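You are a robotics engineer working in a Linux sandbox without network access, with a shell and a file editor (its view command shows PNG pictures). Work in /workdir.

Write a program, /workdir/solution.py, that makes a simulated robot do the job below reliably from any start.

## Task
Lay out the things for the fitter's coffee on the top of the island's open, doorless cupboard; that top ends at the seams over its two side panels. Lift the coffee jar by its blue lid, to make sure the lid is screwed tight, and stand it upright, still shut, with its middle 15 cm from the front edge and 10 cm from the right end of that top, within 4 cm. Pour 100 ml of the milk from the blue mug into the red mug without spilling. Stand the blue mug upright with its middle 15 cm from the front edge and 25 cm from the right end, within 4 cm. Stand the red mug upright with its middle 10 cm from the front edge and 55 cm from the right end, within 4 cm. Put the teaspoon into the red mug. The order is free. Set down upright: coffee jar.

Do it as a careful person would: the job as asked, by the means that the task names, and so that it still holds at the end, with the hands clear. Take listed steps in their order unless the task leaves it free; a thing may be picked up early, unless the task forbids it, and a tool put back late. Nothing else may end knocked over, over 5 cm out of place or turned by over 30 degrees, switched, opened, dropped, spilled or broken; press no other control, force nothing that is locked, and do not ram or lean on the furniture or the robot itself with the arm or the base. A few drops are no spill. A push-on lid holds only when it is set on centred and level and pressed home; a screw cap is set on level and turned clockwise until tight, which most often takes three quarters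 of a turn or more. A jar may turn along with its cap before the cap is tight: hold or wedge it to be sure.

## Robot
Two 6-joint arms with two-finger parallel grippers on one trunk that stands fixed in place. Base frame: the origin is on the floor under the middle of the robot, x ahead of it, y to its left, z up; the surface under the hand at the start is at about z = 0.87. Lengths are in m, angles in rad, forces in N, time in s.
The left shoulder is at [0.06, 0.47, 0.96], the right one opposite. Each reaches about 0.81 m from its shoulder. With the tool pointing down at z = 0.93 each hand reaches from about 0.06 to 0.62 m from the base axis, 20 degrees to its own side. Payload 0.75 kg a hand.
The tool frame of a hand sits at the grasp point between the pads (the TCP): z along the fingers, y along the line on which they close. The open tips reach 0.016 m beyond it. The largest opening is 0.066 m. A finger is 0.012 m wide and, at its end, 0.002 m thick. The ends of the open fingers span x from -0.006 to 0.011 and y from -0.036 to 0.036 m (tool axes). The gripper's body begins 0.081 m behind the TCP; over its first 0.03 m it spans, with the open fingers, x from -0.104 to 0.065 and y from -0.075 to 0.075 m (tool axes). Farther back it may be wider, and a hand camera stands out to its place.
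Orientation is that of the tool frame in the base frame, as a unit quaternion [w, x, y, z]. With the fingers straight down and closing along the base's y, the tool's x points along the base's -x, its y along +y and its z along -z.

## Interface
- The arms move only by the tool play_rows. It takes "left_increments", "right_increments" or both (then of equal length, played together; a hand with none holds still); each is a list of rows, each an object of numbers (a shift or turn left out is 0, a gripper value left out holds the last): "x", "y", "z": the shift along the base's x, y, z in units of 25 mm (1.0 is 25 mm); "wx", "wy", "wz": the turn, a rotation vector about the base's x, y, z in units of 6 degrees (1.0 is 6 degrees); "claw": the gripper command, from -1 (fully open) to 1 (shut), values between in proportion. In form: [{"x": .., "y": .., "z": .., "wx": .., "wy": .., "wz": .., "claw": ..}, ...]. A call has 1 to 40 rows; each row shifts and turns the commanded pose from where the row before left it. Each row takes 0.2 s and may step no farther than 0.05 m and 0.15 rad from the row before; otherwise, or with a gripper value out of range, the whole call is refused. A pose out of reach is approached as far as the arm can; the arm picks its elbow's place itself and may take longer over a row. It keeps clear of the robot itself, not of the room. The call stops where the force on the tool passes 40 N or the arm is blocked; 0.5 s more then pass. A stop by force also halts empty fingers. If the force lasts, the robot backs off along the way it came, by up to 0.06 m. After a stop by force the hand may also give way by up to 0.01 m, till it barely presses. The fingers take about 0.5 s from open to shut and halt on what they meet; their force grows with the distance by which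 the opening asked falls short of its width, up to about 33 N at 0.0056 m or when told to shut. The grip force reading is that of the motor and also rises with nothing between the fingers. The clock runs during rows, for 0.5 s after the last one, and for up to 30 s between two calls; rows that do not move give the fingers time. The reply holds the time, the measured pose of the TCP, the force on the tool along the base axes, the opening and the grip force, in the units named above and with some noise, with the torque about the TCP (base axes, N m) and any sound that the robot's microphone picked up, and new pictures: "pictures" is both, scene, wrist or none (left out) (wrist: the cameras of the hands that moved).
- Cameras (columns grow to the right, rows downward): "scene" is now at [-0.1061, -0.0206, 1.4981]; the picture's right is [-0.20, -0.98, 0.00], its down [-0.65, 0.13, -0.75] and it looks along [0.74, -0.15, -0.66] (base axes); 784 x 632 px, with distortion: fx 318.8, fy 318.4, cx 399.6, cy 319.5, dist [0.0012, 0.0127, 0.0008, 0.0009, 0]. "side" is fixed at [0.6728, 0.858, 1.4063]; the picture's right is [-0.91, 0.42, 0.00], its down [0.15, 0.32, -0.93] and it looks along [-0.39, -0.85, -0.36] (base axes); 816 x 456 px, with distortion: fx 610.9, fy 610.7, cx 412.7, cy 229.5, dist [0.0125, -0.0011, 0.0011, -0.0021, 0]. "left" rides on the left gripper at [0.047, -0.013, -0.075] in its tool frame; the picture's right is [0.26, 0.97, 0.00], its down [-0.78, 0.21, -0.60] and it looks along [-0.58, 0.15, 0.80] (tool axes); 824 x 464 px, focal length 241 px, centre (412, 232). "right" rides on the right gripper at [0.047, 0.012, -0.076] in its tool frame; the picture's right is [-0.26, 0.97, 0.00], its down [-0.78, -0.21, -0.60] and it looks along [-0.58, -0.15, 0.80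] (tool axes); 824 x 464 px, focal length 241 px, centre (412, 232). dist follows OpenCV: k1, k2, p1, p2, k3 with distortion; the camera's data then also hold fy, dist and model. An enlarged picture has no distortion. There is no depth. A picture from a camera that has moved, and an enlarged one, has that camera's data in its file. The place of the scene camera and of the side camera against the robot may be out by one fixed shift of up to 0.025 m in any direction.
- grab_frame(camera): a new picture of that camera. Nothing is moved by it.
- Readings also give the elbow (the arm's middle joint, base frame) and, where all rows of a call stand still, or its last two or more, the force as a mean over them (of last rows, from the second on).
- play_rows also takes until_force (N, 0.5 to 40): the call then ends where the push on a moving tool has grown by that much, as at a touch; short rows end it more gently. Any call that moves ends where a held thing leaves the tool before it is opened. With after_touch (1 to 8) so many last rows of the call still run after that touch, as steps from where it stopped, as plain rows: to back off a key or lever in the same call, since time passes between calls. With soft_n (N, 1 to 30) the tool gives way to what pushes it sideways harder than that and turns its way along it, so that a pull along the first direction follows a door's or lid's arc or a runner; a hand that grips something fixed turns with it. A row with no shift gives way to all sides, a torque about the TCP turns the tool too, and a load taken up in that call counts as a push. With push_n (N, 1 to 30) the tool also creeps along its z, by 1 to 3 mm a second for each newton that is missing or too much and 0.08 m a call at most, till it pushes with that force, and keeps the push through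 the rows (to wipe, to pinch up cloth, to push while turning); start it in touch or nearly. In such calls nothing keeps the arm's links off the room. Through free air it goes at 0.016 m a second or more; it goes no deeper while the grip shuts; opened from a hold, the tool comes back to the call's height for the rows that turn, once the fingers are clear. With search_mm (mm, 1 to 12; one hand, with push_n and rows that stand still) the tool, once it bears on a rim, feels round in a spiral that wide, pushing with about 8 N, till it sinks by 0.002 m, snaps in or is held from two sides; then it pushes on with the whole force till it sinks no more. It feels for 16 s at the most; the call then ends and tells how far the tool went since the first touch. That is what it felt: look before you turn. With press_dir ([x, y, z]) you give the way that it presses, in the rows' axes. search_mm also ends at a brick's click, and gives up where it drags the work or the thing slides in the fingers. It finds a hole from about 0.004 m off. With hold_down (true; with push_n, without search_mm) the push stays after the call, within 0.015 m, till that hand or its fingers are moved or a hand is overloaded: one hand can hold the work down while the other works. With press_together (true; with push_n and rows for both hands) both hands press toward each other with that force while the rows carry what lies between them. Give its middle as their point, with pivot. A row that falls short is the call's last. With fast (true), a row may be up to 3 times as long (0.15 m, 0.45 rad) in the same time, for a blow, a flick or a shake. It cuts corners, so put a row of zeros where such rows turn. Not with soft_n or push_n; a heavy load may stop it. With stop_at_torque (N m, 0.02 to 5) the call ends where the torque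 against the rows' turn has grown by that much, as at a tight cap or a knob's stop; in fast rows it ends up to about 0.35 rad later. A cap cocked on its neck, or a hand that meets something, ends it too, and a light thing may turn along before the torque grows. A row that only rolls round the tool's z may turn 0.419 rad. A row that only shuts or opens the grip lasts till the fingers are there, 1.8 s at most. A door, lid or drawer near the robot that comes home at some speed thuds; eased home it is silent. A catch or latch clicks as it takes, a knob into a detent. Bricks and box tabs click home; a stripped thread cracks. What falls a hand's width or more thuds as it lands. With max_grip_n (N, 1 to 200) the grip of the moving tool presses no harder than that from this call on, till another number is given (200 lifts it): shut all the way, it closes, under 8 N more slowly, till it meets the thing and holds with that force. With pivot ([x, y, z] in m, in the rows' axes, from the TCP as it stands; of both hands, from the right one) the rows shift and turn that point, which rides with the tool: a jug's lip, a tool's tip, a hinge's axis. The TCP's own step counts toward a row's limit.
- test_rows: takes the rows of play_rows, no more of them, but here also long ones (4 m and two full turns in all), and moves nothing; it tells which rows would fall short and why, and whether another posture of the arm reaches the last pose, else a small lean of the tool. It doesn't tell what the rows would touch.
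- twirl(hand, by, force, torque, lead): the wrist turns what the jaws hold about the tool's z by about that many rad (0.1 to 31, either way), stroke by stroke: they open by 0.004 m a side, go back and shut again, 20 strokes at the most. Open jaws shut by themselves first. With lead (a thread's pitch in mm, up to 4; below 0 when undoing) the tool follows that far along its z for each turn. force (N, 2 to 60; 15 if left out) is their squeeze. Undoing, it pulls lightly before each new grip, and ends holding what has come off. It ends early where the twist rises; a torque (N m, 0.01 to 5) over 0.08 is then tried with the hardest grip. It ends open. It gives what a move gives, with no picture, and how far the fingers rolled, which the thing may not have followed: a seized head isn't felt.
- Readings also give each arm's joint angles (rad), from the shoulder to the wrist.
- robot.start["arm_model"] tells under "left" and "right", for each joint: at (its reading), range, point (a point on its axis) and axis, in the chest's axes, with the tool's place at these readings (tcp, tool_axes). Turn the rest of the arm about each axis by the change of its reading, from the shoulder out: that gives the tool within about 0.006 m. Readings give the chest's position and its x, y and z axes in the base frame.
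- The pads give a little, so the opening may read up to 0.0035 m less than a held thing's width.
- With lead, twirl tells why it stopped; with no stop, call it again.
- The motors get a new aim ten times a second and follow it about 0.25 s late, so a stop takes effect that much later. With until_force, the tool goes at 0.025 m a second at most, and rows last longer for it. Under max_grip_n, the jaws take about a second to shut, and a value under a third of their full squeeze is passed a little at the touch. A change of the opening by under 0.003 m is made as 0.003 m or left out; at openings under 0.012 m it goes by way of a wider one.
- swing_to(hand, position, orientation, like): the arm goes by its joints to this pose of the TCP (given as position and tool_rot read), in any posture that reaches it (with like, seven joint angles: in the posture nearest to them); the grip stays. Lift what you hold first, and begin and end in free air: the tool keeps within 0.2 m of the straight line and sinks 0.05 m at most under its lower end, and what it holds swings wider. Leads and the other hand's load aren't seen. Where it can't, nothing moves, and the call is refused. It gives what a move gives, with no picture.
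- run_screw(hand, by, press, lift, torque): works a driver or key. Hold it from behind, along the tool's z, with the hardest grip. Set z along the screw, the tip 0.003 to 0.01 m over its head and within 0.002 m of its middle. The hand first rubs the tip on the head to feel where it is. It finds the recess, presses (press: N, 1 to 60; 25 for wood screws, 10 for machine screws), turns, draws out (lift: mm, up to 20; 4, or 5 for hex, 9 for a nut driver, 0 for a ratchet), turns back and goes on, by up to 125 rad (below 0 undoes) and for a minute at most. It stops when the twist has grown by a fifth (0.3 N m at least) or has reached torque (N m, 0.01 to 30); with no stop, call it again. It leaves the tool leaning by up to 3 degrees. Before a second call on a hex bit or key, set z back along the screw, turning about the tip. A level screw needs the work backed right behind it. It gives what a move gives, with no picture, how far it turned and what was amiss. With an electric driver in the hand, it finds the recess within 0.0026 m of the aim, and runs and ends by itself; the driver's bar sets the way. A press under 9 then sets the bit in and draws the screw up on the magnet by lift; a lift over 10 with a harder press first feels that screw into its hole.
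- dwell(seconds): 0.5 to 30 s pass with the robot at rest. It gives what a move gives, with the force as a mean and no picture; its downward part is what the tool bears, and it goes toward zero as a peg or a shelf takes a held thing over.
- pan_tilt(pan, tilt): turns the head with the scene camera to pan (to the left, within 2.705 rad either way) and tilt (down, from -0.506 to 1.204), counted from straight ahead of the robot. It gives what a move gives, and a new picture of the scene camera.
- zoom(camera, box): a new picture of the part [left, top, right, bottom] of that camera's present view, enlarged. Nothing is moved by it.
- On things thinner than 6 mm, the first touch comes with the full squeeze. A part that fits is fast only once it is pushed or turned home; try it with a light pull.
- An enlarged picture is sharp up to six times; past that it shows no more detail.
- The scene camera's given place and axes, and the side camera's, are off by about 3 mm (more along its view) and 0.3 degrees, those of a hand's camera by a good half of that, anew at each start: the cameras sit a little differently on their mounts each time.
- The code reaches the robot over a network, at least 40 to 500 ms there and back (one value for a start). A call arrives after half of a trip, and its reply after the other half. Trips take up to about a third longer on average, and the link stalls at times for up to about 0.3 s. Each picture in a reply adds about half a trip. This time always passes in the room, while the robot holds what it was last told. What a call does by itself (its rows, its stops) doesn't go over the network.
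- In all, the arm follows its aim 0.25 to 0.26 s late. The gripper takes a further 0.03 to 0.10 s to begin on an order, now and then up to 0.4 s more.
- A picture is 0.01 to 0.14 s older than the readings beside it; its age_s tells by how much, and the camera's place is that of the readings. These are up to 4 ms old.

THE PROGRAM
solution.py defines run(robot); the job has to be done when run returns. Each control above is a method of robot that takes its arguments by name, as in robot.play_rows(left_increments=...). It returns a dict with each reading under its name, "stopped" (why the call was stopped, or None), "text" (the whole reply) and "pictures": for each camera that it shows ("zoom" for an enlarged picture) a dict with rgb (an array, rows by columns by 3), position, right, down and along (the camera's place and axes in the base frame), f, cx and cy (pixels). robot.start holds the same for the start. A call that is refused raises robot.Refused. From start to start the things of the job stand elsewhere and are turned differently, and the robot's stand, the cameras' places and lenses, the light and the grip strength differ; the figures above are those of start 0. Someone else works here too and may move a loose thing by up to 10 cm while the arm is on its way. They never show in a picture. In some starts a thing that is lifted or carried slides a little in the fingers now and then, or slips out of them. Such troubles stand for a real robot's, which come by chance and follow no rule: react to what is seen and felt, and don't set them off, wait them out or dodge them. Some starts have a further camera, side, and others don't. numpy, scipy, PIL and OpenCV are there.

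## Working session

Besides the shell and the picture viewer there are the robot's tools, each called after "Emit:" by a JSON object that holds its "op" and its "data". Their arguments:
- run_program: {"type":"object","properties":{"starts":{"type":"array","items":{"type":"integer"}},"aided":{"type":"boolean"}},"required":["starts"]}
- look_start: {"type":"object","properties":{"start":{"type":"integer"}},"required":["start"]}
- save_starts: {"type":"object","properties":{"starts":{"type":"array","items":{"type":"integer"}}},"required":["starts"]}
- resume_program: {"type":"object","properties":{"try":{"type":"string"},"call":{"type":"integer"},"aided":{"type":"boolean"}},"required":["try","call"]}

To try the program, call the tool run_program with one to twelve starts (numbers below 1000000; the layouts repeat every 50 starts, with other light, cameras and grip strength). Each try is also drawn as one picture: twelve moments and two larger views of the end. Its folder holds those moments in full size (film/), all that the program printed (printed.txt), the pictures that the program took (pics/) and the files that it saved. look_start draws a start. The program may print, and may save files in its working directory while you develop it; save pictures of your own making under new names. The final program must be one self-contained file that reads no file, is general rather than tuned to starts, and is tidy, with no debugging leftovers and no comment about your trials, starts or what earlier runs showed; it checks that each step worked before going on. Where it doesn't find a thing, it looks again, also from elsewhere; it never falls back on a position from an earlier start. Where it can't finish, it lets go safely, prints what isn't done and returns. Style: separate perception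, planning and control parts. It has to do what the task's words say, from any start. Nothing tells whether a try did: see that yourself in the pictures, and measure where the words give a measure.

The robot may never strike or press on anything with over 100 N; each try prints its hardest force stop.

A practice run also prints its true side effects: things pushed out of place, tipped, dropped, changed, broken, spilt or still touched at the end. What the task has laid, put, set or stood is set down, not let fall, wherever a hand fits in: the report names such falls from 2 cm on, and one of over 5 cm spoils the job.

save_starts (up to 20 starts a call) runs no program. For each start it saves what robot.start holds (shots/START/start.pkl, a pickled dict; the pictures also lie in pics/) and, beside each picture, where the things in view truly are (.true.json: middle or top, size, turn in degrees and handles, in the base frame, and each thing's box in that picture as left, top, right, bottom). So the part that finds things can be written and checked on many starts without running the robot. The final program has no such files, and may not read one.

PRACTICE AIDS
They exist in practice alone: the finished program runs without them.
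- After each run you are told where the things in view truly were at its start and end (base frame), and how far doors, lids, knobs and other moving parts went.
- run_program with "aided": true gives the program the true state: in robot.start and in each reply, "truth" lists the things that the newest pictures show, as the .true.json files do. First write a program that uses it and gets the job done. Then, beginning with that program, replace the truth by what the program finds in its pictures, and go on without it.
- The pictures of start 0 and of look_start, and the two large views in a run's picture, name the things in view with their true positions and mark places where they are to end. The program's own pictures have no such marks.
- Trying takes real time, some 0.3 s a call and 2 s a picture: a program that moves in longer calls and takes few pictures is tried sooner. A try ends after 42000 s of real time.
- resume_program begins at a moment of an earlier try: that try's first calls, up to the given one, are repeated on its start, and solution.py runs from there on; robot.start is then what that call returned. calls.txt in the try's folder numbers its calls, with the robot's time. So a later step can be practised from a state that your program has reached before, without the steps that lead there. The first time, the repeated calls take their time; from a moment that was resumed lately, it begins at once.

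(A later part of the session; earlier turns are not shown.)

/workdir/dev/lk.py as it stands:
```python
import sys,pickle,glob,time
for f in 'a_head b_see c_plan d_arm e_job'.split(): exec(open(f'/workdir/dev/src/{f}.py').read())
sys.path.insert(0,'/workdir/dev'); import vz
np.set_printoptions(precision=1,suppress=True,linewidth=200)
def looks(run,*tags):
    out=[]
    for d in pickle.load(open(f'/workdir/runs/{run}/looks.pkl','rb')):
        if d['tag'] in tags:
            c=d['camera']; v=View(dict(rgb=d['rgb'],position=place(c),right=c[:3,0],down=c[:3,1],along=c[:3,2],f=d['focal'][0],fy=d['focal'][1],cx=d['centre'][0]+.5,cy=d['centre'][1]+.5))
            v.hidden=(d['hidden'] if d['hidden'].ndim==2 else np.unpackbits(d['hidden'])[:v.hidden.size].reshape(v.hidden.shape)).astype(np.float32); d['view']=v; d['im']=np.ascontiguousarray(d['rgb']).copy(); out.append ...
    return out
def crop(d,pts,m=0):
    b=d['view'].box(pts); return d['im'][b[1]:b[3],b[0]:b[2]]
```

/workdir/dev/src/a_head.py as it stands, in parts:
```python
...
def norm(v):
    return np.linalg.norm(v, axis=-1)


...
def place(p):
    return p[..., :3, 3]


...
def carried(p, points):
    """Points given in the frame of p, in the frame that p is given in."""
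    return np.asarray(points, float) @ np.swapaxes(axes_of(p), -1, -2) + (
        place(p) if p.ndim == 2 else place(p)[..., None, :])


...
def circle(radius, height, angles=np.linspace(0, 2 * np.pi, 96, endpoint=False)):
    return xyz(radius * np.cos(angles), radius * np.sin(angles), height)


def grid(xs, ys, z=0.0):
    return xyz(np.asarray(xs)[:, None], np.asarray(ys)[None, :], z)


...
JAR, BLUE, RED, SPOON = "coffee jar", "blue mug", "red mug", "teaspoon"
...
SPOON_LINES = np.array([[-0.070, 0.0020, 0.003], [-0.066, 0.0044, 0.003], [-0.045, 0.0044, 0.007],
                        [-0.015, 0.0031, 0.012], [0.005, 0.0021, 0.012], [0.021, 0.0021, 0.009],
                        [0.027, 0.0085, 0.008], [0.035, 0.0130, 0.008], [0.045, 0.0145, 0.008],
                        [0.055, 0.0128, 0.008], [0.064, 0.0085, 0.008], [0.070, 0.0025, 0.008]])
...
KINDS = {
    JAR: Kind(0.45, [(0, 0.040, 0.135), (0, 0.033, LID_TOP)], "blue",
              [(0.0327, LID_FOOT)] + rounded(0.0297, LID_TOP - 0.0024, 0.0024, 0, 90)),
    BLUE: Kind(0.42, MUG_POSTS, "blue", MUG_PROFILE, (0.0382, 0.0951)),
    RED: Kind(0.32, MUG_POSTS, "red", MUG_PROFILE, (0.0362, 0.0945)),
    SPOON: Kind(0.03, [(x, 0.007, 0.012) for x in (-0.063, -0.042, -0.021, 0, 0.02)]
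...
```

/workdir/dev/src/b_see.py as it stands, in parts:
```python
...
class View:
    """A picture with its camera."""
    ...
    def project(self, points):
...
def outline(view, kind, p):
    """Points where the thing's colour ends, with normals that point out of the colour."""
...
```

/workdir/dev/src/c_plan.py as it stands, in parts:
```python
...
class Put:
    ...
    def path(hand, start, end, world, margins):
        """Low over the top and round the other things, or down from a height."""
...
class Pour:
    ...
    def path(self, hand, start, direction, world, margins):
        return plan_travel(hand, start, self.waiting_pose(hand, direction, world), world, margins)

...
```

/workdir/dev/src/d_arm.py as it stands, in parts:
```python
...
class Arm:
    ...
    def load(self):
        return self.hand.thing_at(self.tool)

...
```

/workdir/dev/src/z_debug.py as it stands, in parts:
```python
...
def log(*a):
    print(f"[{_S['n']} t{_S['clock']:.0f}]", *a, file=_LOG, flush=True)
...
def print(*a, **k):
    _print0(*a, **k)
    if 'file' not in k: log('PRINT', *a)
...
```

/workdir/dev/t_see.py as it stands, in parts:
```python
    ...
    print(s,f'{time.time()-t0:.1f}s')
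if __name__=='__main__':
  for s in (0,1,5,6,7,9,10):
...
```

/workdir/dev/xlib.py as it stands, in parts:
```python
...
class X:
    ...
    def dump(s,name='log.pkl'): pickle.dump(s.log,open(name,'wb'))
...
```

View /tmp/a.png

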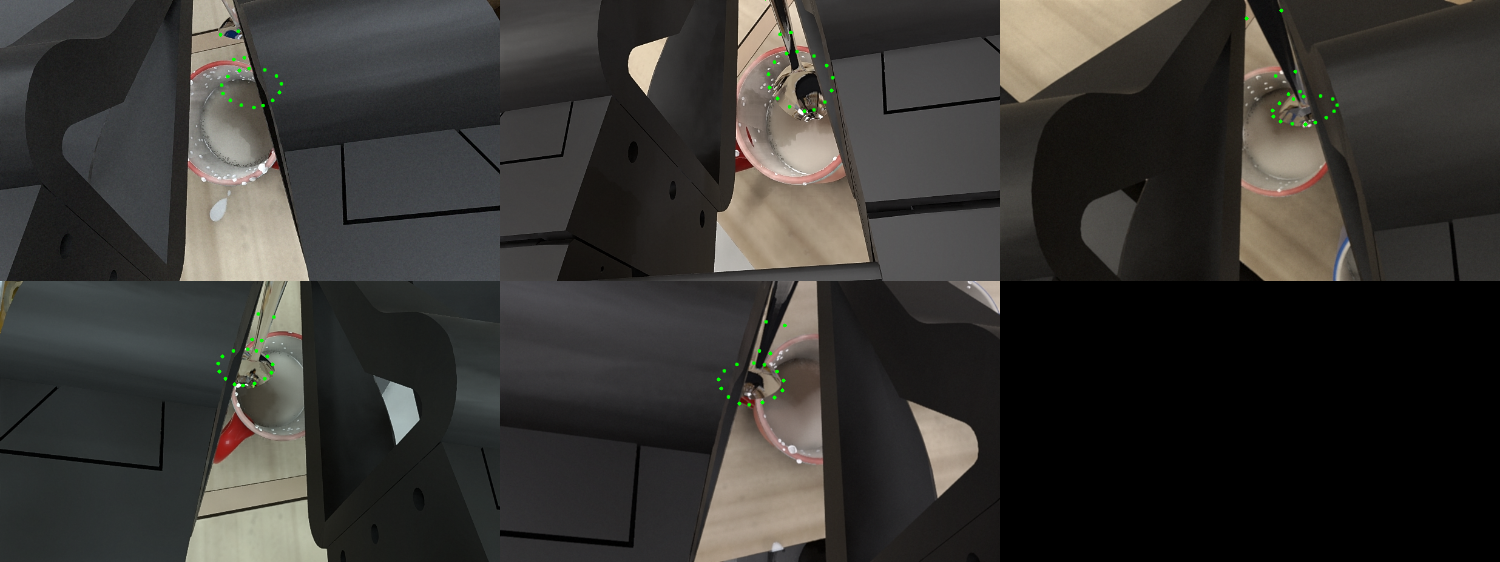

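```bash
cd /workdir; awk '/teaspoon Dip/{f=1} f' runs/025_start11/log.txt | cut -c1-260; echo; awk '/teaspoon/&&/PLAN/{f=1} f' runs/025_start14/log.txt | cut -c1-200 | head -90
```

```text
[112 t210] PLAN left teaspoon Dip lean 15 az 180 end [270.  74.]
[115 t219]  sight teaspoon 0.72 off [  8.9 -15.    0.3] slant [ 0.9 -1.3 -0.1] head -62
[119 t226]  sight teaspoon 0.70 off [  6.7 -12.8   0.3] slant [ 0.9 -1.3 -0.1] head -62
[126 t236]  touch exp 12.0 went 13.7 calls 4
[127 t237]  shut w 1.7 shift [-7.3 -4.3  0.1]
[128 t239]   move left [ 7.3  2.3 -2.7]
[128 t239]  hold 0.70 w 1.7 moved [0. 0. 0.] [0. 0. 0.]
[128 t239]   path z [ 30  75 107 137 167 198 233 272 284 234] tilt [ 0  0 12 25 37 48 59 68 74 74]
[129 t247]  hold 0.70 w 1.7 moved [0. 0. 0.] [0. 0. 0.]
[131 t247] PRINT While putting the spoon into the red mug: the red mug is not where it was seen.
[131 t247] RECOVER [('teaspoon', True, 0.0017), (None, False, 0.0659)] fit 0.11
[132 t247]   path z [217 262 234 210 189 170 152 134 115  94  65  20] tilt [72 72 67 60 52 43 34 24 15  5  0  0]
[133 t257]  locate False 0.70 off [  6.7 -12.8   0.3] slant [ 0.9 -1.3 -0.1] tilt 0.7
[134 t258]   move left [ 0.4 -0.2 -6.5]
[138 t263]  touch exp 2.0 went 2.1 calls 4
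[141 t268]   move left [ 2.1 -0.3 -7.3]
[143 t273] survey coffee[146  99]0 red[101 542]75 blue[139 434]35 teaspoon[220 570]-81
[146 t281]  sight red 0.87 off [ 10.6 -13.4   0.4] slant [ 0.8 -1.4 -0.1] head 75
[147 t286]  standing 180 0.40
[147 t286]  standing 40 0.40
[147 t286] PLAN left teaspoon Dip lean 15 az 180 end [ 0. 74.]
[150 t291]  sight teaspoon 0.70 off [  5.4 -18.9   0.4] slant [ 0.8 -1.4 -0.1] head -65
[154 t300]   move left [-2.1  1.6 -2.5] [-1.5  0.4 -2.7] [ 2.  -0.6  0.7] [ 1.8  0.  -0.5]
[155 t300]  sight teaspoon 0.64 off [ -1.  -10.2   0.4] slant [ 0.8 -1.4 -0.1] head -64
[161 t308]  touch exp 10.2 went 10.9 calls 4
[162 t310]  shut w 8.2 shift [-1.7 -1.5 -0.1]
[163 t312]  hold 0.64 w 8.2 moved [0. 0. 0.] [0. 0. 0.]
[163 t312]   path z [ 34  94 128 150 175 206 246 231] tilt [ 0  0 10 27 42 57 70 74]
[164 t321]  hold 0.64 w 8.2 moved [0. 0. 0.] [0. 0. 0.]
[166 t321]  sight red 0.49 off [  0.2 -25.3   4.1] slant [-0.9 -2.2 -0.1] head 75
[166 t321]   spoon believed [ 376.9  197.3 1071. ] 72 red [357.  155.9 870. ] ([0.383, 0.178, 1.06], 151.0, 77) [([0.415, 0.044, 0.917], 40.0, 0), ([0.369, 0.158, 0.917], 73.0, 0)]
[168 t324]  sight red 0.55 off [ -0.3 -24.2   3.8] slant [-1.1 -2.  -0.1] head 75
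[168 t324]   spoon believed [ 381.9  179.9 1073.8] 74 red [357.  155.9 870. ] ([0.388, 0.16, 1.064], 157.0, 79) [([0.415, 0.044, 0.917], 40.0, 0), ([0.369, 0.158, 0.917], 73.0, 0)]
[169 t326]   path z [193 171 149 126 104  82] tilt [74 74 74 74 74 74]
[170 t330]  hold 0.55 w 8.2 moved [0. 0. 0.] [0. 0. 0.]
[177 t349]  sight red 0.85 off [ 10.7 -12.9   0.3] slant [ 0.9 -1.2 -0.1] head 75
[178 t354]  standing 335 0.95
[178 t354]  standing 330 1.00
[179 t354] survey coffee[146  99]0 red[101 542]75 blue[139 434]35 teaspoon[101 542]-25
[179 t354] PLAN right blue mug Put lean 20 az -107 end [141.8 254.8]
[182 t362]  sight blue 0.94 off [ 3.1 -8.5  3.9] slant [ 0.8 -1.4  0. ] head 40
[187 t369]   move right [-1.1  0.2 -2.3] [-0.5  0.1 -4.3] [0.  0.2 2.3] [0.7 0.8 3.1] [ 0.1 -0.   1.4]
[188 t369]  sight blue 0.93 off [ 3.8 -7.6  4.3] slant [ 0.5 -1.   0. ] head 40
[191 t375]  shut w 6.9 shift [-0.4  0.2  0.6]
[193 t376]  hold 0.82 w 6.9 moved [-2.4  1.8  0. ] [-0.3  1.7 -0.1]
[195 t381] PRINT While standing the blue mug in its place: the blue mug doesn't sit in the fingers as it should.
[195 t381] RECOVER [(None, False, 0.0659), ('blue mug', True, 0.0034)] fit 0.10
[198 t384]  locate False 0.32 off [ 3.8 -7.6  4.3] slant [ 0.5 -1.   0. ] tilt 0.5
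[199 t386]    force right [ 5. 14. 32.] elbow 1.464
[199 t386]   move right [ 0.4  2.  17.4]
[200 t388] STOPPED stopped in row 4 (right hand): the force on the tool passed its limit at 40 N (t [[0.269, 0.507, 1.163], [0.371, -0.16, 0.979]]
[200 t388] PRINT While freeing the right arm: the right arm stopped: stopped in row 4 (right hand): the force on the tool passed its limit at 40 N (the readings are from after the stop); the commanded pose is now the measured one.
[203 t390]  locate False 0.30 off [ 3.8 -7.6  4.3] slant [ 0.5 -1.   0. ] tilt 0.8
[204 t392] STOPPED stopped in row 3 (right hand): the force on the tool passed its limit at 40 N (t [[0.269, 0.507, 1.163], [0.372, -0.161, 0.979]]
[204 t392] PRINT While freeing the right arm: the right arm stopped: stopped in row 3 (right hand): the force on the tool passed its limit at 40 N (the readings are from after the stop); the commanded pose is now the measured one.
[207 t395]  locate False 0.38 off [ 3.8 -7.6  4.3] slant [ 0.5 -1.   0. ] tilt 0.4
[208 t397] STOPPED stopped in row 3 (right hand): the force on the tool passed its limit at 40 N (t [[0.269, 0.508, 1.163], [0.371, -0.163, 0.979]]
[208 t397] PRINT While freeing the right arm: the right arm stopped: stopped in row 3 (right hand): the force on the tool passed its limit at 40 N (the readings are from after the stop); the commanded pose is now the measured one.
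[218 t416]   path z [ 42  84 125 165 204 213] tilt [ 1  6 13 19 24 23]
[219 t418] STOPPED stopped in row 5 (right hand): the held thing left the tool; the commanded pose  [[0.271, 0.505, 1.161], [0.38, -0.167, 1.035]]
[219 t418] PRINT Giving up: the blue mug slipped out of the fingers.
[219 t418] RECOVER [(None, False, 0.0659), ('blue mug', True, 0.0)] fit 0.29
[222 t423]   move right [-0.3  1.6 -8.3]
[223 t429] PRINT Not done: standing the blue mug in its place.

[130 t207] PLAN right teaspoon Put lean 0 az 180 end [ 55. 290.]
[133 t219]  sight teaspoon 0.38 off [9.7 8.3 2.2] slant [-2.  -2.3  0. ] head 116
[137 t224]   move right [-1.1 -2.4 -3.3] [ 0.6  1.3 -3. ] [0.  2.2 1.3] [-0.7  0.2  0.3]
[138 t224]  sight teaspoon 0.35 off [9.7 6.1 2.2] slant [-2.  -2.3  0. ] head 109
[146 t233]  touch exp 12.2 went 17.0 calls 5
[147 t235]  shut w 26.9 shift [0.2 0.  0.1]
[147 t235] PRINT While putting the spoon into the red mug: the fingers missed the teaspoon.
[147 t235] RECOVER [(None, False, 0.0656), ('teaspoon', False, 0.0269)] fit 0.35
[152 t245] survey teaspoon[ 75 271]113 coffee[154  96]0 red[100 544]75 blue[ 74 411]-55
[152 t245] PLAN right teaspoon Put lean 0 az 180 end [ 55. 290.]
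[155 t258]  sight teaspoon 0.41 off [7.8 9.7 2.2] slant [-2.  -2.3  0. ] head 106
[159 t263]  sight teaspoon 0.34 off [9.5 4.9 2.2] slant [-2.  -2.3  0. ] head 114
[166 t271]  touch exp 12.0 went 16.6 calls 5
[167 t273]  shut w 26.3 shift [0.5 0.2 0.1]
[167 t273] PRINT While putting the spoon into the red mug: the fingers missed the teaspoon.
[167 t273] RECOVER [(None, False, 0.0656), ('teaspoon', False, 0.0263)] fit 0.34
[172 t283] survey teaspoon[ 77 271]116 coffee[154  96]0 red[100 544]75 blue[ 74 411]-55
[172 t283] PLAN right teaspoon Put lean 0 az 180 end [ 55. 290.]
[175 t297]  sight teaspoon 0.38 off [ 9.2 10.8  2.2] slant [-2.  -2.3  0. ] head 117
[179 t302]  sight teaspoon 0.33 off [9.8 6.9 2.2] slant [-2.  -2.3  0. ] head 109
[186 t310]  touch exp 11.9 went 16.7 calls 5
[187 t311]  shut w 26.5 shift [0.4 0.1 0.2]
[187 t311] PRINT While putting the spoon into the red mug: the fingers missed the teaspoon.
[187 t311] RECOVER [(None, False, 0.0656), ('teaspoon', False, 0.0265)] fit 0.33
[192 t322] survey teaspoon[ 77 273]115 coffee[154  96]0 red[100 544]75 blue[ 74 411]-55
[192 t322] PLAN right teaspoon Put lean 0 az 180 end [ 55. 290.]
[195 t335]  sight teaspoon 0.40 off [7.9 9.4 2.2] slant [-2.  -2.3  0. ] head 107
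[199 t340]  sight teaspoon 0.33 off [9.5 5.6 2.2] slant [-2.  -2.3  0. ] head 109
[206 t347]  touch exp 10.7 went 15.3 calls 5
[207 t349]  shut w 26.2 shift [0.2 0.  0.1]
[207 t349] PRINT While putting the spoon into the red mug: the fingers missed the teaspoon.
[207 t349] RECOVER [(None, False, 0.0656), ('teaspoon', False, 0.0262)] fit 0.33
[212 t359] survey teaspoon[ 77 273]114 coffee[154  96]0 red[100 544]75 blue[ 74 411]-55
[212 t359] PLAN right blue mug Put lean 20 az -127 end [152.5 259.2]
[215 t367]  sight blue 0.88 off [10.   8.5 -1.8] slant [ 0.2 -3.4  0.1] head -50
[219 t372]  sight blue 0.87 off [10.2  8.7 -2. ] slant [ 0.2 -3.4  0.1] head -50
[222 t376]   move right [-0.5 -2.6 -1.8] [-1.1 -1.9 -6. ] [-0.9  0.8  1.3]
[223 t377]  shut w 5.7 shift [ 0.1 -0.2  2.2]
[225 t379]  hold 0.87 w 5.6 moved [-0.8  0.5  3.7] [-1.2 -1.5  0.4]
[227 t383] PRINT While standing the blue mug in its place: the blue mug doesn't sit in the fingers as it should.
[227 t383] RECOVER [(None, False, 0.0656), ('blue mug', True, 0.0052)] fit 0.23
[230 t387]  locate True 0.81 off [16.2  6.9 10.9] slant [-0.5  0.7  0. ] tilt 4.2
[233 t390]  touch exp 7.0 went 1.4 calls 2
[238 t401] survey teaspoon[ 77 274]114 coffee[154  96]0 red[100 544]75 blue[195 207]-150
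[238 t401] PLAN right blue mug Put lean 10 az -117 end [154.7 258.2]
[241 t409]  sight blue 1.00 off [14.6  5.8  3.6] slant [ 1.9 -2.5  0. ] head -150
[244 t414]   move right [-0.7 -1.  -2.2] [ 1.  -0.5 -6.1] [-0.1 -0.6  0.3]
[245 t414]  sight blue 0.99 off [15.1  6.3  2.5] slant [ 1.3 -1.9  0. ] head -150
[247 t417]  shut w 6.0 shift [-0.1  0.  -1.2]
[249 t419]  hold 0.69 w 5.6 moved [-2.   0.1  1.5] [1.6 1.7 0.3]
[251 t421]  hold 0.70 w 5.5 moved [-0.  -0.2  0. ] [-0.6  0.1 -0.1]
[253 t421]  locate False 0.31 off [15.1  6.3  2.5] slant [ 1.3 -1.9  0. ] tilt 0.4
[259 t428]  touch exp 4.7 went 7.0 calls 5
[264 t440] survey teaspoon[ 77 275]110 coffee[154  96]0 red[100 544]75 blue[155 260]-120
[264 t440] PLAN right blue mug Put lean 0 az -80 end [ 55. 110.]
[267 t449]  sight blue 0.89 off [13.4 10.5  0.8] slant [-0.1 -2.7  0. ] head -115
[271 t454]   move right [-2.7 -0.9 -2.7] [-2.1 -0.9 -2.9] [0.7 0.7 1.9] [0.1 0.4 0.6]
[272 t454]  sight blue 0.88 off [13.1 10.2 -1.4] slant [-0.5 -2.5  0. ] head -115
[276 t459]   move right [ 0.3 -2.2 -1. ] [ 1.1 -1.8 -2.1] [-1.  -0.5 -2.2] [-0.9 -0.4 -1.2]
[277 t460]  shut w 5.1 shift [0.  0.  0.3]
[279 t462]  hold 0.66 w 5.1 moved [-0.3  0.9 -0.9] [-0.  -0.3 -0. ]
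[281 t466]  hold 0.62 w 5.0 moved [ 0.1 -1.   4.3] [-1.  -0.1 -0. ]
[283 t466]  locate False 0.40 off [13.1 10.2 -1.4] slant [-0.5 -2.5  0. ] tilt 0.8
[287 t472]  touch exp 8.6 went 7.4 calls 3
[292 t481] survey teaspoon[ 77 274]114 coffee[154  96]0 red[100 544]75 blue[ 51 106]-125
[292 t481] PLAN right teaspoon Put lean 15 az 180 end [ 55. 290.]
[295 t490]  sight teaspoon 0.38 off [ 9.9  7.9 -1.4] slant [-0.5 -2.5  0. ] head 115
[298 t494]  sight teaspoon 0.43 off [ 9.4  6.9 -1.4] slant [-0.5 -2.5  0. ] head 116
[303 t500]  touch exp 11.4 went 8.4 calls 3
[304 t501]  shut w 5.0 shift [ 0.6 -0.1  3. ]
[305 t503]  hold 0.43 w 5.0 moved [0. 0. 0.] [0. 0. 0.]
[306 t505]  hold 0.43 w 4.7 moved [0. 0. 0.] [0. 0. 0.]
[307 t505]  locate False 0.71 off [ 9.4  6.9 -1.4] slant [-0.5 -2.5  0. ] tilt 0.2
[310 t508]  touch exp 8.6 went 2.2 calls 2
[315 t519] survey coffee[154  96]0 red[100 544]75 blue[ 51 106]-125 teaspoon[ 58 290]82
[315 t519] PLAN right teaspoon Put lean 15 az 180 end [ 55. 370.]
[318 t527]  sight teaspoon 0.40 off [ 8.5  9.4 -1.4] slant [-0.5 -2.5  0. ] head 82
[321 t531]  sight teaspoon 0.44 off [ 7.8  7.  -1.4] slant [-0.5 -2.5  0. ] head 83
[326 t537]  touch exp 10.8 went 9.6 calls 3
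[327 t538]  shut w 7.2 shift [-0.4  0.2  0. ]
[328 t540]  hold 0.44 w 7.2 moved [0. 0. 0.] [0. 0. 0.]
[329 t546]  hold 0.44 w 7.2 moved [0. 0. 0.] [0. 0. 0.]
[330 t546]  locate False 0.71 off [ 7.8  7.  -1.4] slant [-0.5 -2.5  0. ] tilt 0.3
[334 t550]  touch exp 6.4 went 5.2 calls 3
[339 t563] survey coffee[154  96]0 red[100 544]75 blue[ 51 106]-125 teaspoon[ 36 365]93
[339 t563] PLAN right teaspoon Put lean 15 az 180 end [ 55. 330.]
[342 t576]  sight teaspoon 0.59 off [10.4  3.9 -1.4] slant [-0.5 -2.5  0. ] head 99
[346 t582]   move right [-1.2  0.2 -4.1] [-0.9 -0.2 -4.4] [ 0.5 -0.9 -2.5] [-0.   0.6  1.7]
[347 t582]  sight teaspoon 0.53 off [ 7.8 12.9 -1.4] slant [-0.5 -2.5  0. ] head 99
[354 t590]  touch exp 12.0 went 12.1 calls 4
```

```bash
cd /workdir; grep "PLAN\|PRINT\|survey" runs/025_start17/log.txt | cut -c1-200 | uniq
```

```text
[5 t12] survey coffee[141 306]-0 blue[183 539]-10 red[176 416]0 teaspoon[ 24 294]94
[5 t12] PLAN right coffee jar Put lean 20 az -135 end [150. 100.]
[44 t65] survey blue[183 539]-10 red[176 416]0 teaspoon[ 24 294]94 coffee[146  99]-0
[44 t65] PLAN left red mug Put lean 35 az -123 end [ 87.3 543.3]
[68 t108] survey blue[183 539]-10 teaspoon[ 24 294]94 coffee[146  99]-0 red[ 87 549]40
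[73 t120] survey blue[183 539]-10 teaspoon[ 24 294]94 coffee[146  99]-0 red[ 87 549]40
[73 t120] PLAN left blue mug Pour lean 10 az -114 end 70.0
[106 t177] survey teaspoon[ 24 294]94 coffee[146  99]-0 red[ 88 550]40 blue[ 72 432]-45
[115 t200] survey teaspoon[ 24 294]94 coffee[146  99]-0 red[ 88 550]40 blue[ 72 432]-45
[115 t200] PRINT While putting the spoon into the red mug: no way was found to handle the teaspoon.
[116 t200] survey teaspoon[ 24 294]94 coffee[146  99]-0 red[ 88 550]40 blue[ 72 432]-45
[116 t200] PRINT While putting the spoon into the red mug: no way was found to handle the teaspoon.
[117 t200] survey teaspoon[ 24 294]94 coffee[146  99]-0 red[ 88 550]40 blue[ 72 432]-45
[117 t200] PRINT While putting the spoon into the red mug: no way was found to handle the teaspoon.
[118 t200] survey teaspoon[ 24 294]94 coffee[146  99]-0 red[ 88 550]40 blue[ 72 432]-45
[118 t200] PRINT While putting the spoon into the red mug: no way was found to handle the teaspoon.
[119 t200] survey teaspoon[ 24 294]94 coffee[146  99]-0 red[ 88 550]40 blue[ 72 432]-45
[119 t200] PLAN right blue mug Put lean 20 az -127 end [152.5 259.2]
[145 t367] survey teaspoon[ 24 294]95 coffee[146  99]-0 red[ 88 550]40 blue[148 256]-55
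[145 t367] PLAN right teaspoon Put lean 15 az 180 end [ 55. 290.]
[173 t414] survey coffee[146  99]-0 red[ 88 550]40 blue[148 256]-55 teaspoon[ 59 296]77
[173 t414] PLAN right teaspoon Put lean 30 az 180 end [ 89. 450.]
[198 t458] survey coffee[146  99]-0 red[ 88 550]40 blue[148 256]-55 teaspoon[ 83 451]19
[198 t458] PLAN left teaspoon Dip lean 15 az 180 end [255.  74.]
[233 t524] survey coffee[146  99]-0 red[ 88 550]40 blue[148 256]-55 teaspoon[ 88 550]-110
[233 t524] PRINT The coffee things are laid out.
```

```bash
cd /workdir; cat > /tmp/b.py <<'EOF'
exec(open('/workdir/dev/lk.py').read())
ims=[]
for d in looks('025_start11','trouble')[1:3]+looks('025_start14','trouble')[4:5]:
    im=d['im']
    if d['p'] is not None:
        for q in outline(d['view'],KINDS[BLUE],d['p'])[0]: cv2.circle(im,tuple(int(a) for a in d['view'].project(q)),2,(0,255,0),-1)
    ims.append(im)
for d in looks('025_start14','spoon')[:2]+looks('025_start11','spoon')[1:2]:
    v=d['view']; im=d['im']
    for x,half,h in SPOON_LINES:
        for s in(-1,1):
            px=v.project(carried(d['p'],np.array([x,s*half,h]))); cv2.circle(im,tuple(int(a) for a in px),3,(0,255,0),-1)
    ims.append(im)
ims=[cv2.resize(i,(560,int(i.shape[0]*560/i.shape[1])))[:420] for i in ims]
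vz.grid(ims,3,'/tmp/a.png')
EOF
python3 /tmp/b.py; awk '/teaspoon/&&/PLAN/{f=1} f' runs/025_start14/log.txt | cut -c1-200 | tail -n +91 | grep "PLAN\|PRINT\|shut\|touch\|survey\|MOVED"; grep "MOVED\|survey" runs/025_start14/log.txt | head -8
```

```text
[355 t591]  shut w 7.3 shift [ 2.  -0.3 -0.1]
[363 t600]  touch exp 10.0 went 9.2 calls 4
[368 t611] survey coffee[154  96]0 red[100 544]75 blue[ 51 106]-125 teaspoon[ 56 330]72
[368 t611] PLAN right teaspoon Put lean 15 az 180 end [ 55. 310.]
[380 t632]  touch exp 12.1 went 12.6 calls 4
[381 t633]  shut w 7.5 shift [-3.1  1.8  0. ]
[389 t641]  touch exp 7.3 went 7.1 calls 4
[394 t652] survey coffee[154  96]0 red[100 544]75 blue[ 51 106]-125 teaspoon[ 66 304]65
[394 t652] PLAN right teaspoon Put lean 15 az 180 end [ 55. 370.]
[410 t674]  touch exp 11.5 went 12.1 calls 4
[411 t676]  shut w 7.9 shift [-5.1  2.6 -0.4]
[419 t689]  touch exp 9.9 went 10.4 calls 4
[424 t701] survey coffee[154  96]0 red[100 544]75 blue[ 51 106]-125 teaspoon[ 58 376]-83
[424 t701] PLAN left teaspoon Dip lean 0 az 180 end [15. 74.]
[437 t720]  touch exp 11.5 went 13.4 calls 4
[438 t722]  shut w 8.1 shift [-3.3 -0.8 -0.1]
[454 t752] PRINT While putting the spoon into the red mug: the red mug may have been moved.
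[465 t777] survey coffee[154  96]0 red[ 99 543]75 blue[ 51 106]-125 teaspoon[247 333]83
[470 t786] survey coffee[154  96]0 red[ 99 543]75 blue[ 51 106]-125 teaspoon[ 99 543]40
[470 t786] PLAN right blue mug Put lean 0 az -80 end [154.7 258.2]
[477 t797]  shut w 5.1 shift [ 0.6 -0.4 -0.7]
[486 t806]  touch exp 6.8 went 1.5 calls 2
[491 t816] survey coffee[154  96]-0 red[ 99 543]75 teaspoon[ 99 543]40 blue[155 256]-105
[491 t816] PRINT The coffee things are laid out.
[5 t11] survey coffee[244 201]0 blue[138 580]50 red[172 437]15 teaspoon[ 77 271]116
[38 t52] survey blue[138 580]50 red[172 437]15 teaspoon[ 77 271]116 coffee[154  96]0
[62 t90] survey red[172 437]15 teaspoon[ 77 270]116 coffee[154  96]0 blue[ 57 411]-40
[86 t125] survey teaspoon[ 77 271]116 coffee[154  96]0 blue[ 57 411]-40 red[100 544]75
[91 t137] survey teaspoon[ 77 271]116 coffee[154  96]0 blue[ 57 411]-40 red[100 544]75
[121 t186] survey teaspoon[ 77 271]116 coffee[154  96]0 red[ 99 544]75 blue[ 74 411]-55
[130 t207] survey teaspoon[ 77 271]116 coffee[154  96]0 red[100 544]75 blue[ 74 411]-55
[152 t245] survey teaspoon[ 75 271]113 coffee[154  96]0 red[100 544]75 blue[ 74 411]-55
```

View /tmp/a.png

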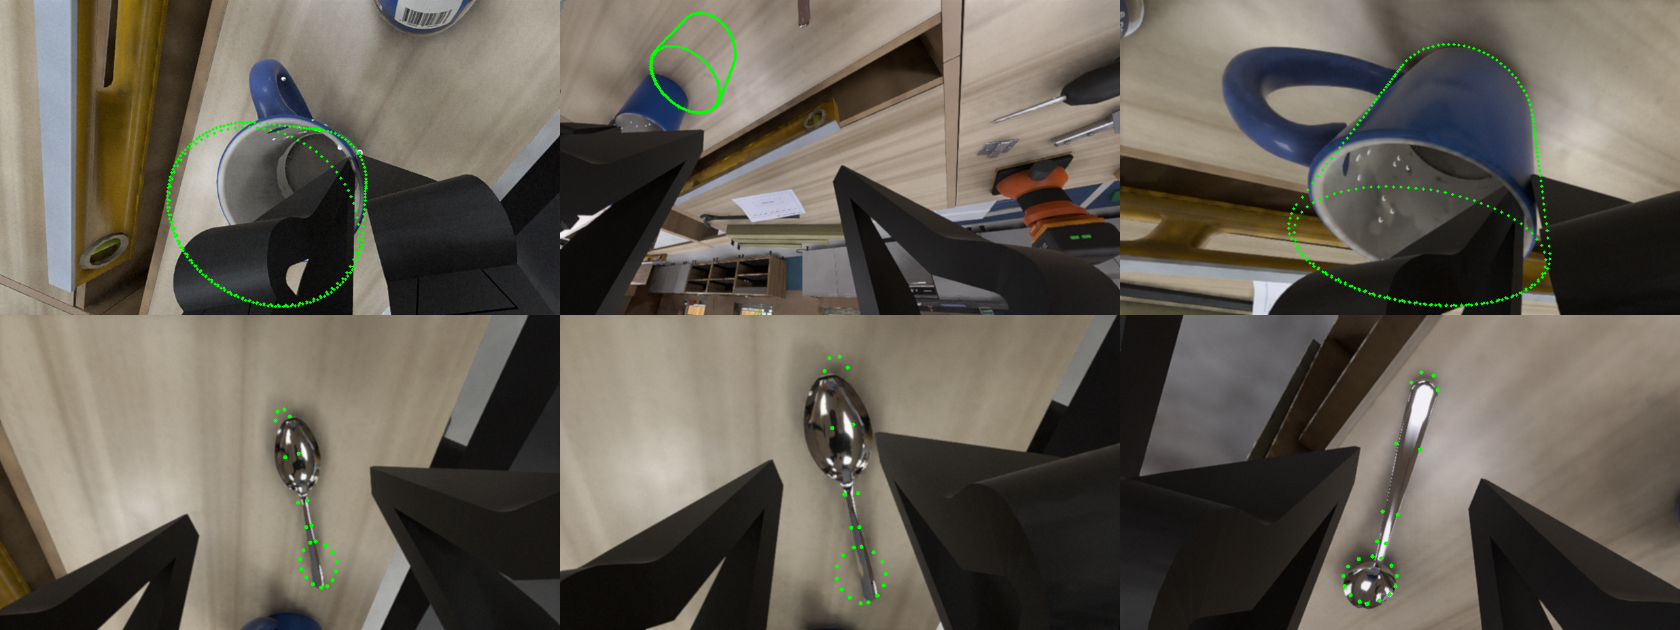

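```bash
cd /workdir
cat > /tmp/c.py <<'EOF'
exec(open('/workdir/dev/lk.py').read())
import os
ims=[]
runs=[r for r in sorted(os.listdir('/workdir/runs')) if r[:3] in('020','021','022','025') and os.path.exists(f'/workdir/runs/{r}/looks.pkl')]
data=[]
for run in runs:
    L=looks(run,'dip')
    for k in range(0,len(L)-1,2):
        if L[k+1]['n']-L[k]['n']>8: continue
        data.append((run,[{a:b for a,b in d.items() if a not in('view','im')} for d in L[k:k+2]]))
        d=L[k]; v=d['view']; im=d['im'].copy()
        im[v.hidden>0]=(im[v.hidden>0]*0.6+np.array([0,0,80])).astype(np.uint8)
        for x,half,h in SPOON_LINES:
            for s in(-1,1):
                px=v.project(carried(d['load'],np.array([x,s*half,h]))); cv2.circle(im,tuple(int(a) for a in px),1,(0,255,0),-1)
        c=v.project(carried(d['load'],np.array([0.045,0,0.008]))).astype(int)
        im=np.pad(im,((200,200),(200,200),(0,0)))[c[1]+200-110:c[1]+200+70,c[0]+200-70:c[0]+200+70]
        im=cv2.resize(im,None,fx=1.8,fy=1.8); cv2.putText(im,run[1:].replace('start',''),(2,14),0,0.5,(255,255,0)); ims.append(im)
pickle.dump(data,open('/workdir/dev/dips.pkl','wb')); print(len(data))
vz.grid(ims,6,'/tmp/a.png')
EOF
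python3 /tmp/c.py
```

```text
18
```

View /tmp/a.png

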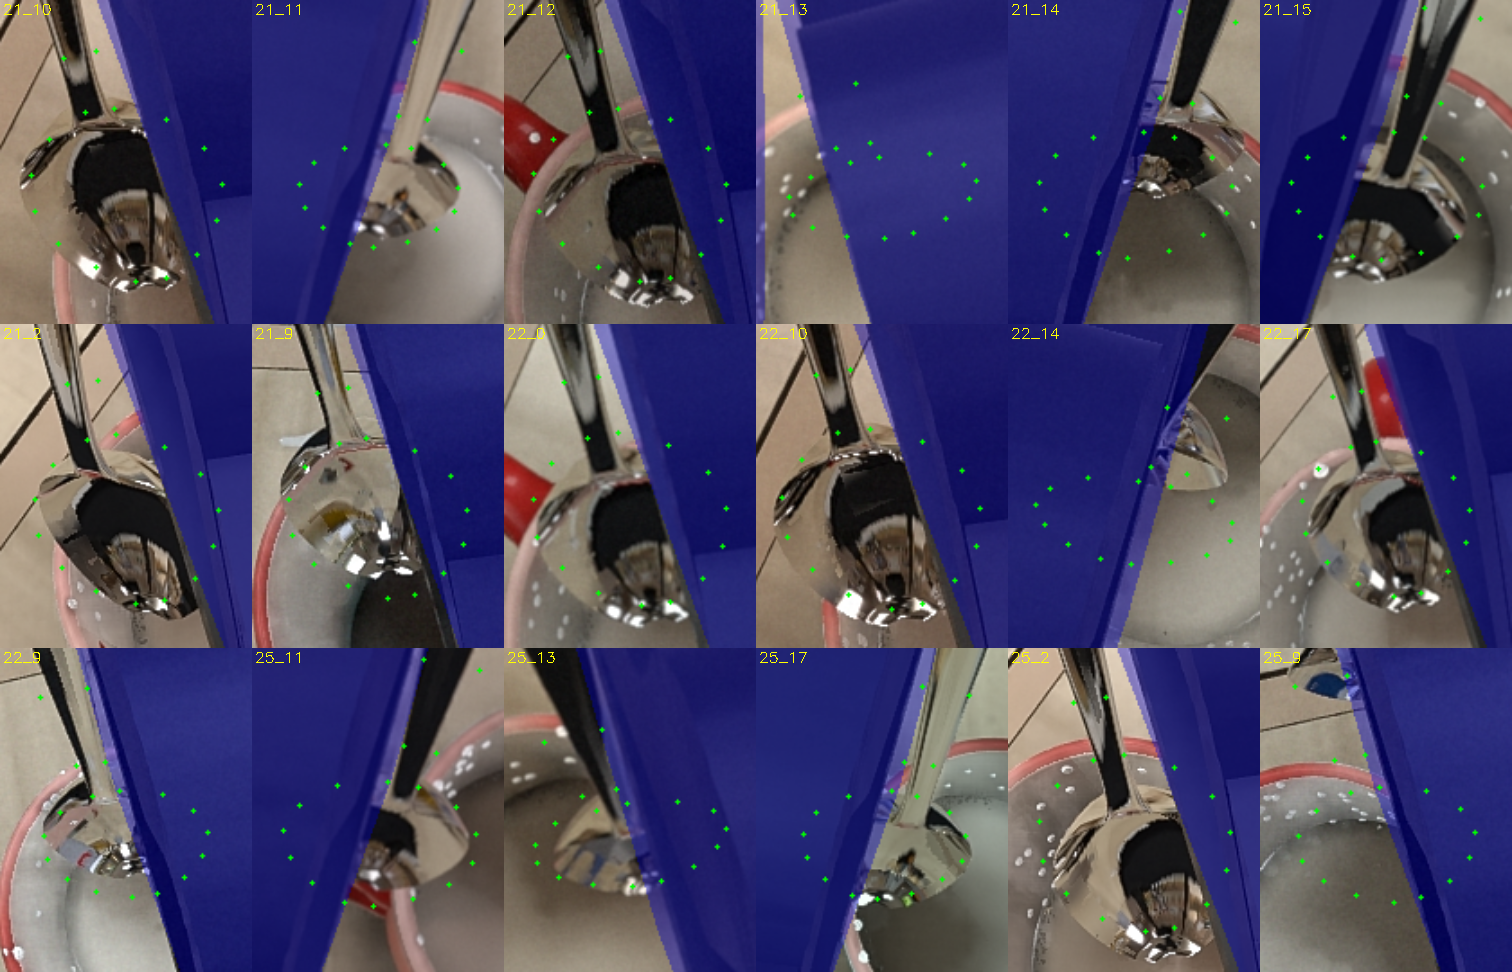

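```bash
cd /workdir; cat > dev/t_held.py <<'EOF'
exec(open('/workdir/dev/lk.py').read())
def mk(d):
    c=d['camera']; v=View(dict(rgb=d['rgb'],position=place(c),right=c[:3,0],down=c[:3,1],along=c[:3,2],f=d['focal'][0],fy=d['focal'][1],cx=d['centre'][0]+.5,cy=d['centre'][1]+.5))
    v.hidden=(d['hidden'] if d['hidden'].ndim==2 else np.unpackbits(d['hidden'])[:v.hidden.size].reshape(v.hidden.shape)).astype(np.float32); return v
def slopes(v):
    light=cv2.GaussianBlur(np.log(v.rgb.sum(2)+60),(0,0),0.9); return np.stack(np.gradient(light)[::-1],-1)
if __name__=='__main__':
  ims=[]
  for run,(a,b) in pickle.load(open('dev/dips.pkl','rb')):
    va,vb=mk(a),mk(b)
    if va.rgb.shape!=vb.rgb.shape: print(run,'shape',va.rgb.shape,vb.rgb.shape); continue
    ga,gb=slopes(va),slopes(vb)
    e=np.minimum(norm(ga),norm(gb))*((ga*gb).sum(-1)/(norm(ga)*norm(gb)+1e-9))**4*(1-vb.hidden)
    im=np.repeat(np.clip(e/0.04*255,0,255).astype(np.uint8)[...,None],3,2)
    c=vb.project(carried(b['load'],np.array([0.045,0,0.008]))).astype(int)
    im=np.pad(im,((200,200),(200,200),(0,0)))[c[1]+200-110:c[1]+200+70,c[0]+200-70:c[0]+200+70]
    im=cv2.resize(im,None,fx=1.8,fy=1.8); cv2.putText(im,run[1:].replace('start','')+f" {norm(place(va.camera)-place(vb.camera))*1e3:.0f}",(2,14),0,0.5,(255,255,0)); ims.append(im)
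  vz.grid(ims,6,'/tmp/a.png')
EOF
python3 dev/t_held.py
```

```text
(no output)
```

View /tmp/a.png

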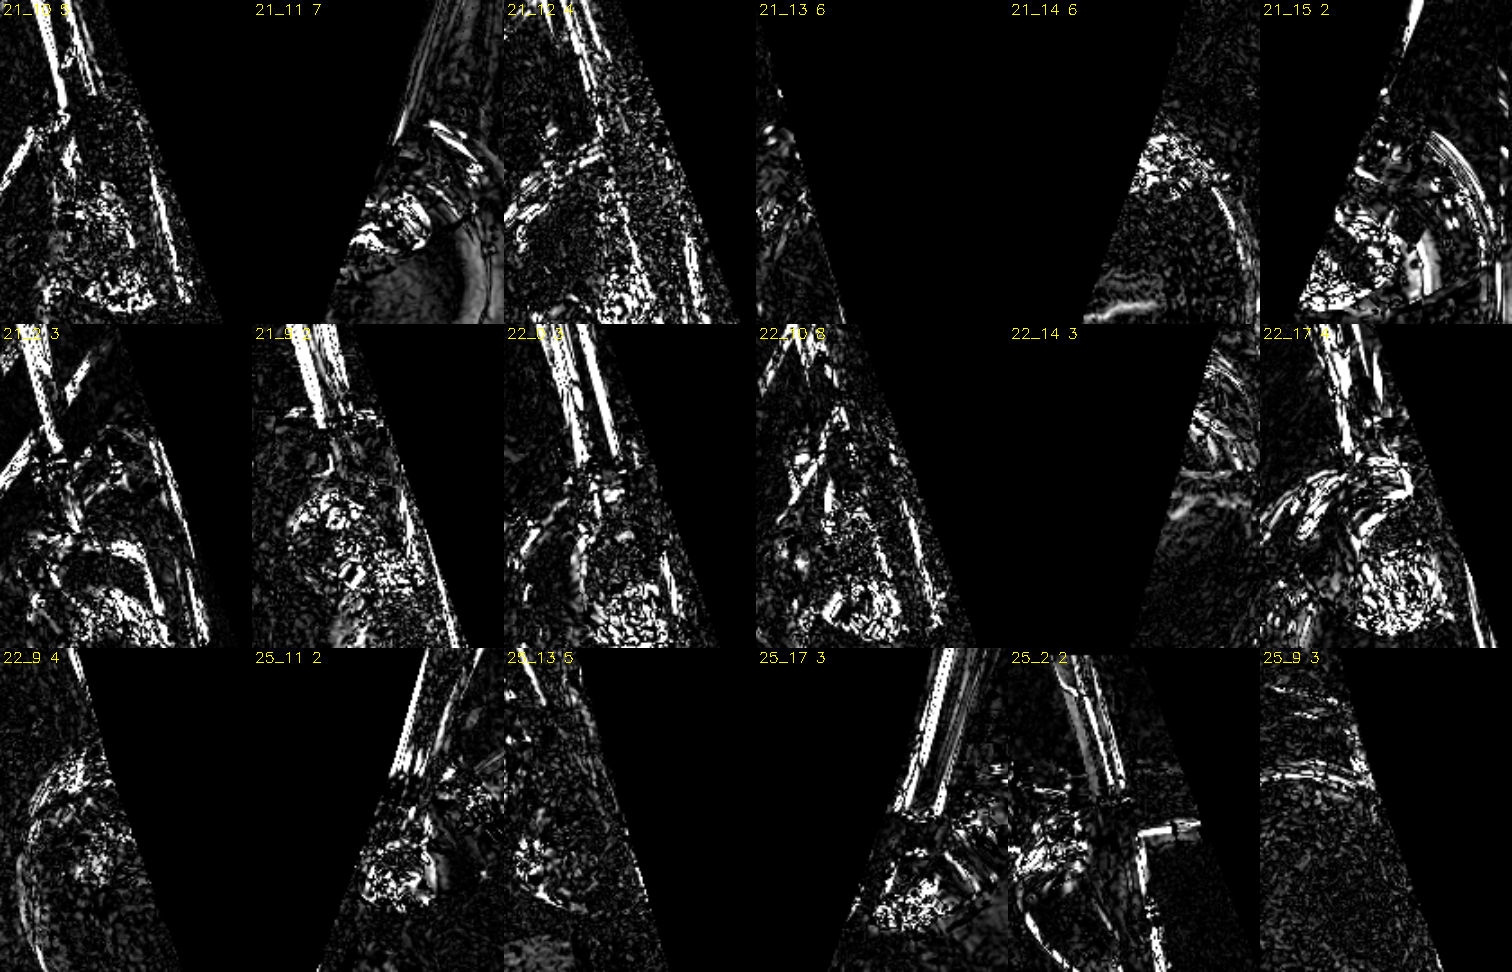

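```bash
cd /workdir; python3 - <<'EOF'
s=open('dev/t_held.py').read()
s=s.replace("    ga,gb=slopes(va),slopes(vb)\n","""    k=va.focal[0]/vb.focal[0]; M=np.array([[k,0,va.centre[0]-k*vb.centre[0]],[0,k,va.centre[1]-k*vb.centre[1]]])
    va.rgb=cv2.warpAffine(va.rgb,M,(824,464),flags=cv2.WARP_INVERSE_MAP|cv2.INTER_LINEAR)
    ga,gb=slopes(va),slopes(vb)
""")
s=s.replace("c=vb.project(carried(b['load'],np.array([0.045,0,0.008]))).astype(int)\n","c=vb.project(carried(b['load'],np.array([0.045,0,0.008]))); z=vb.focal[0]/300; im=cv2.resize(im,None,fx=1/z,fy=1/z,interpolation=cv2.INTER_AREA); c=(c/z).astype(int)\n")
s=s.replace("(place(va.camera)-place(vb.camera))*1e3:.0f}","(place(va.camera)-place(vb.camera))*1e3:.0f} f{vb.focal[0]:.0f}")
open('dev/t_held.py','w').write(s)
EOF
python3 dev/t_held.py
```

```text
(no output)
```

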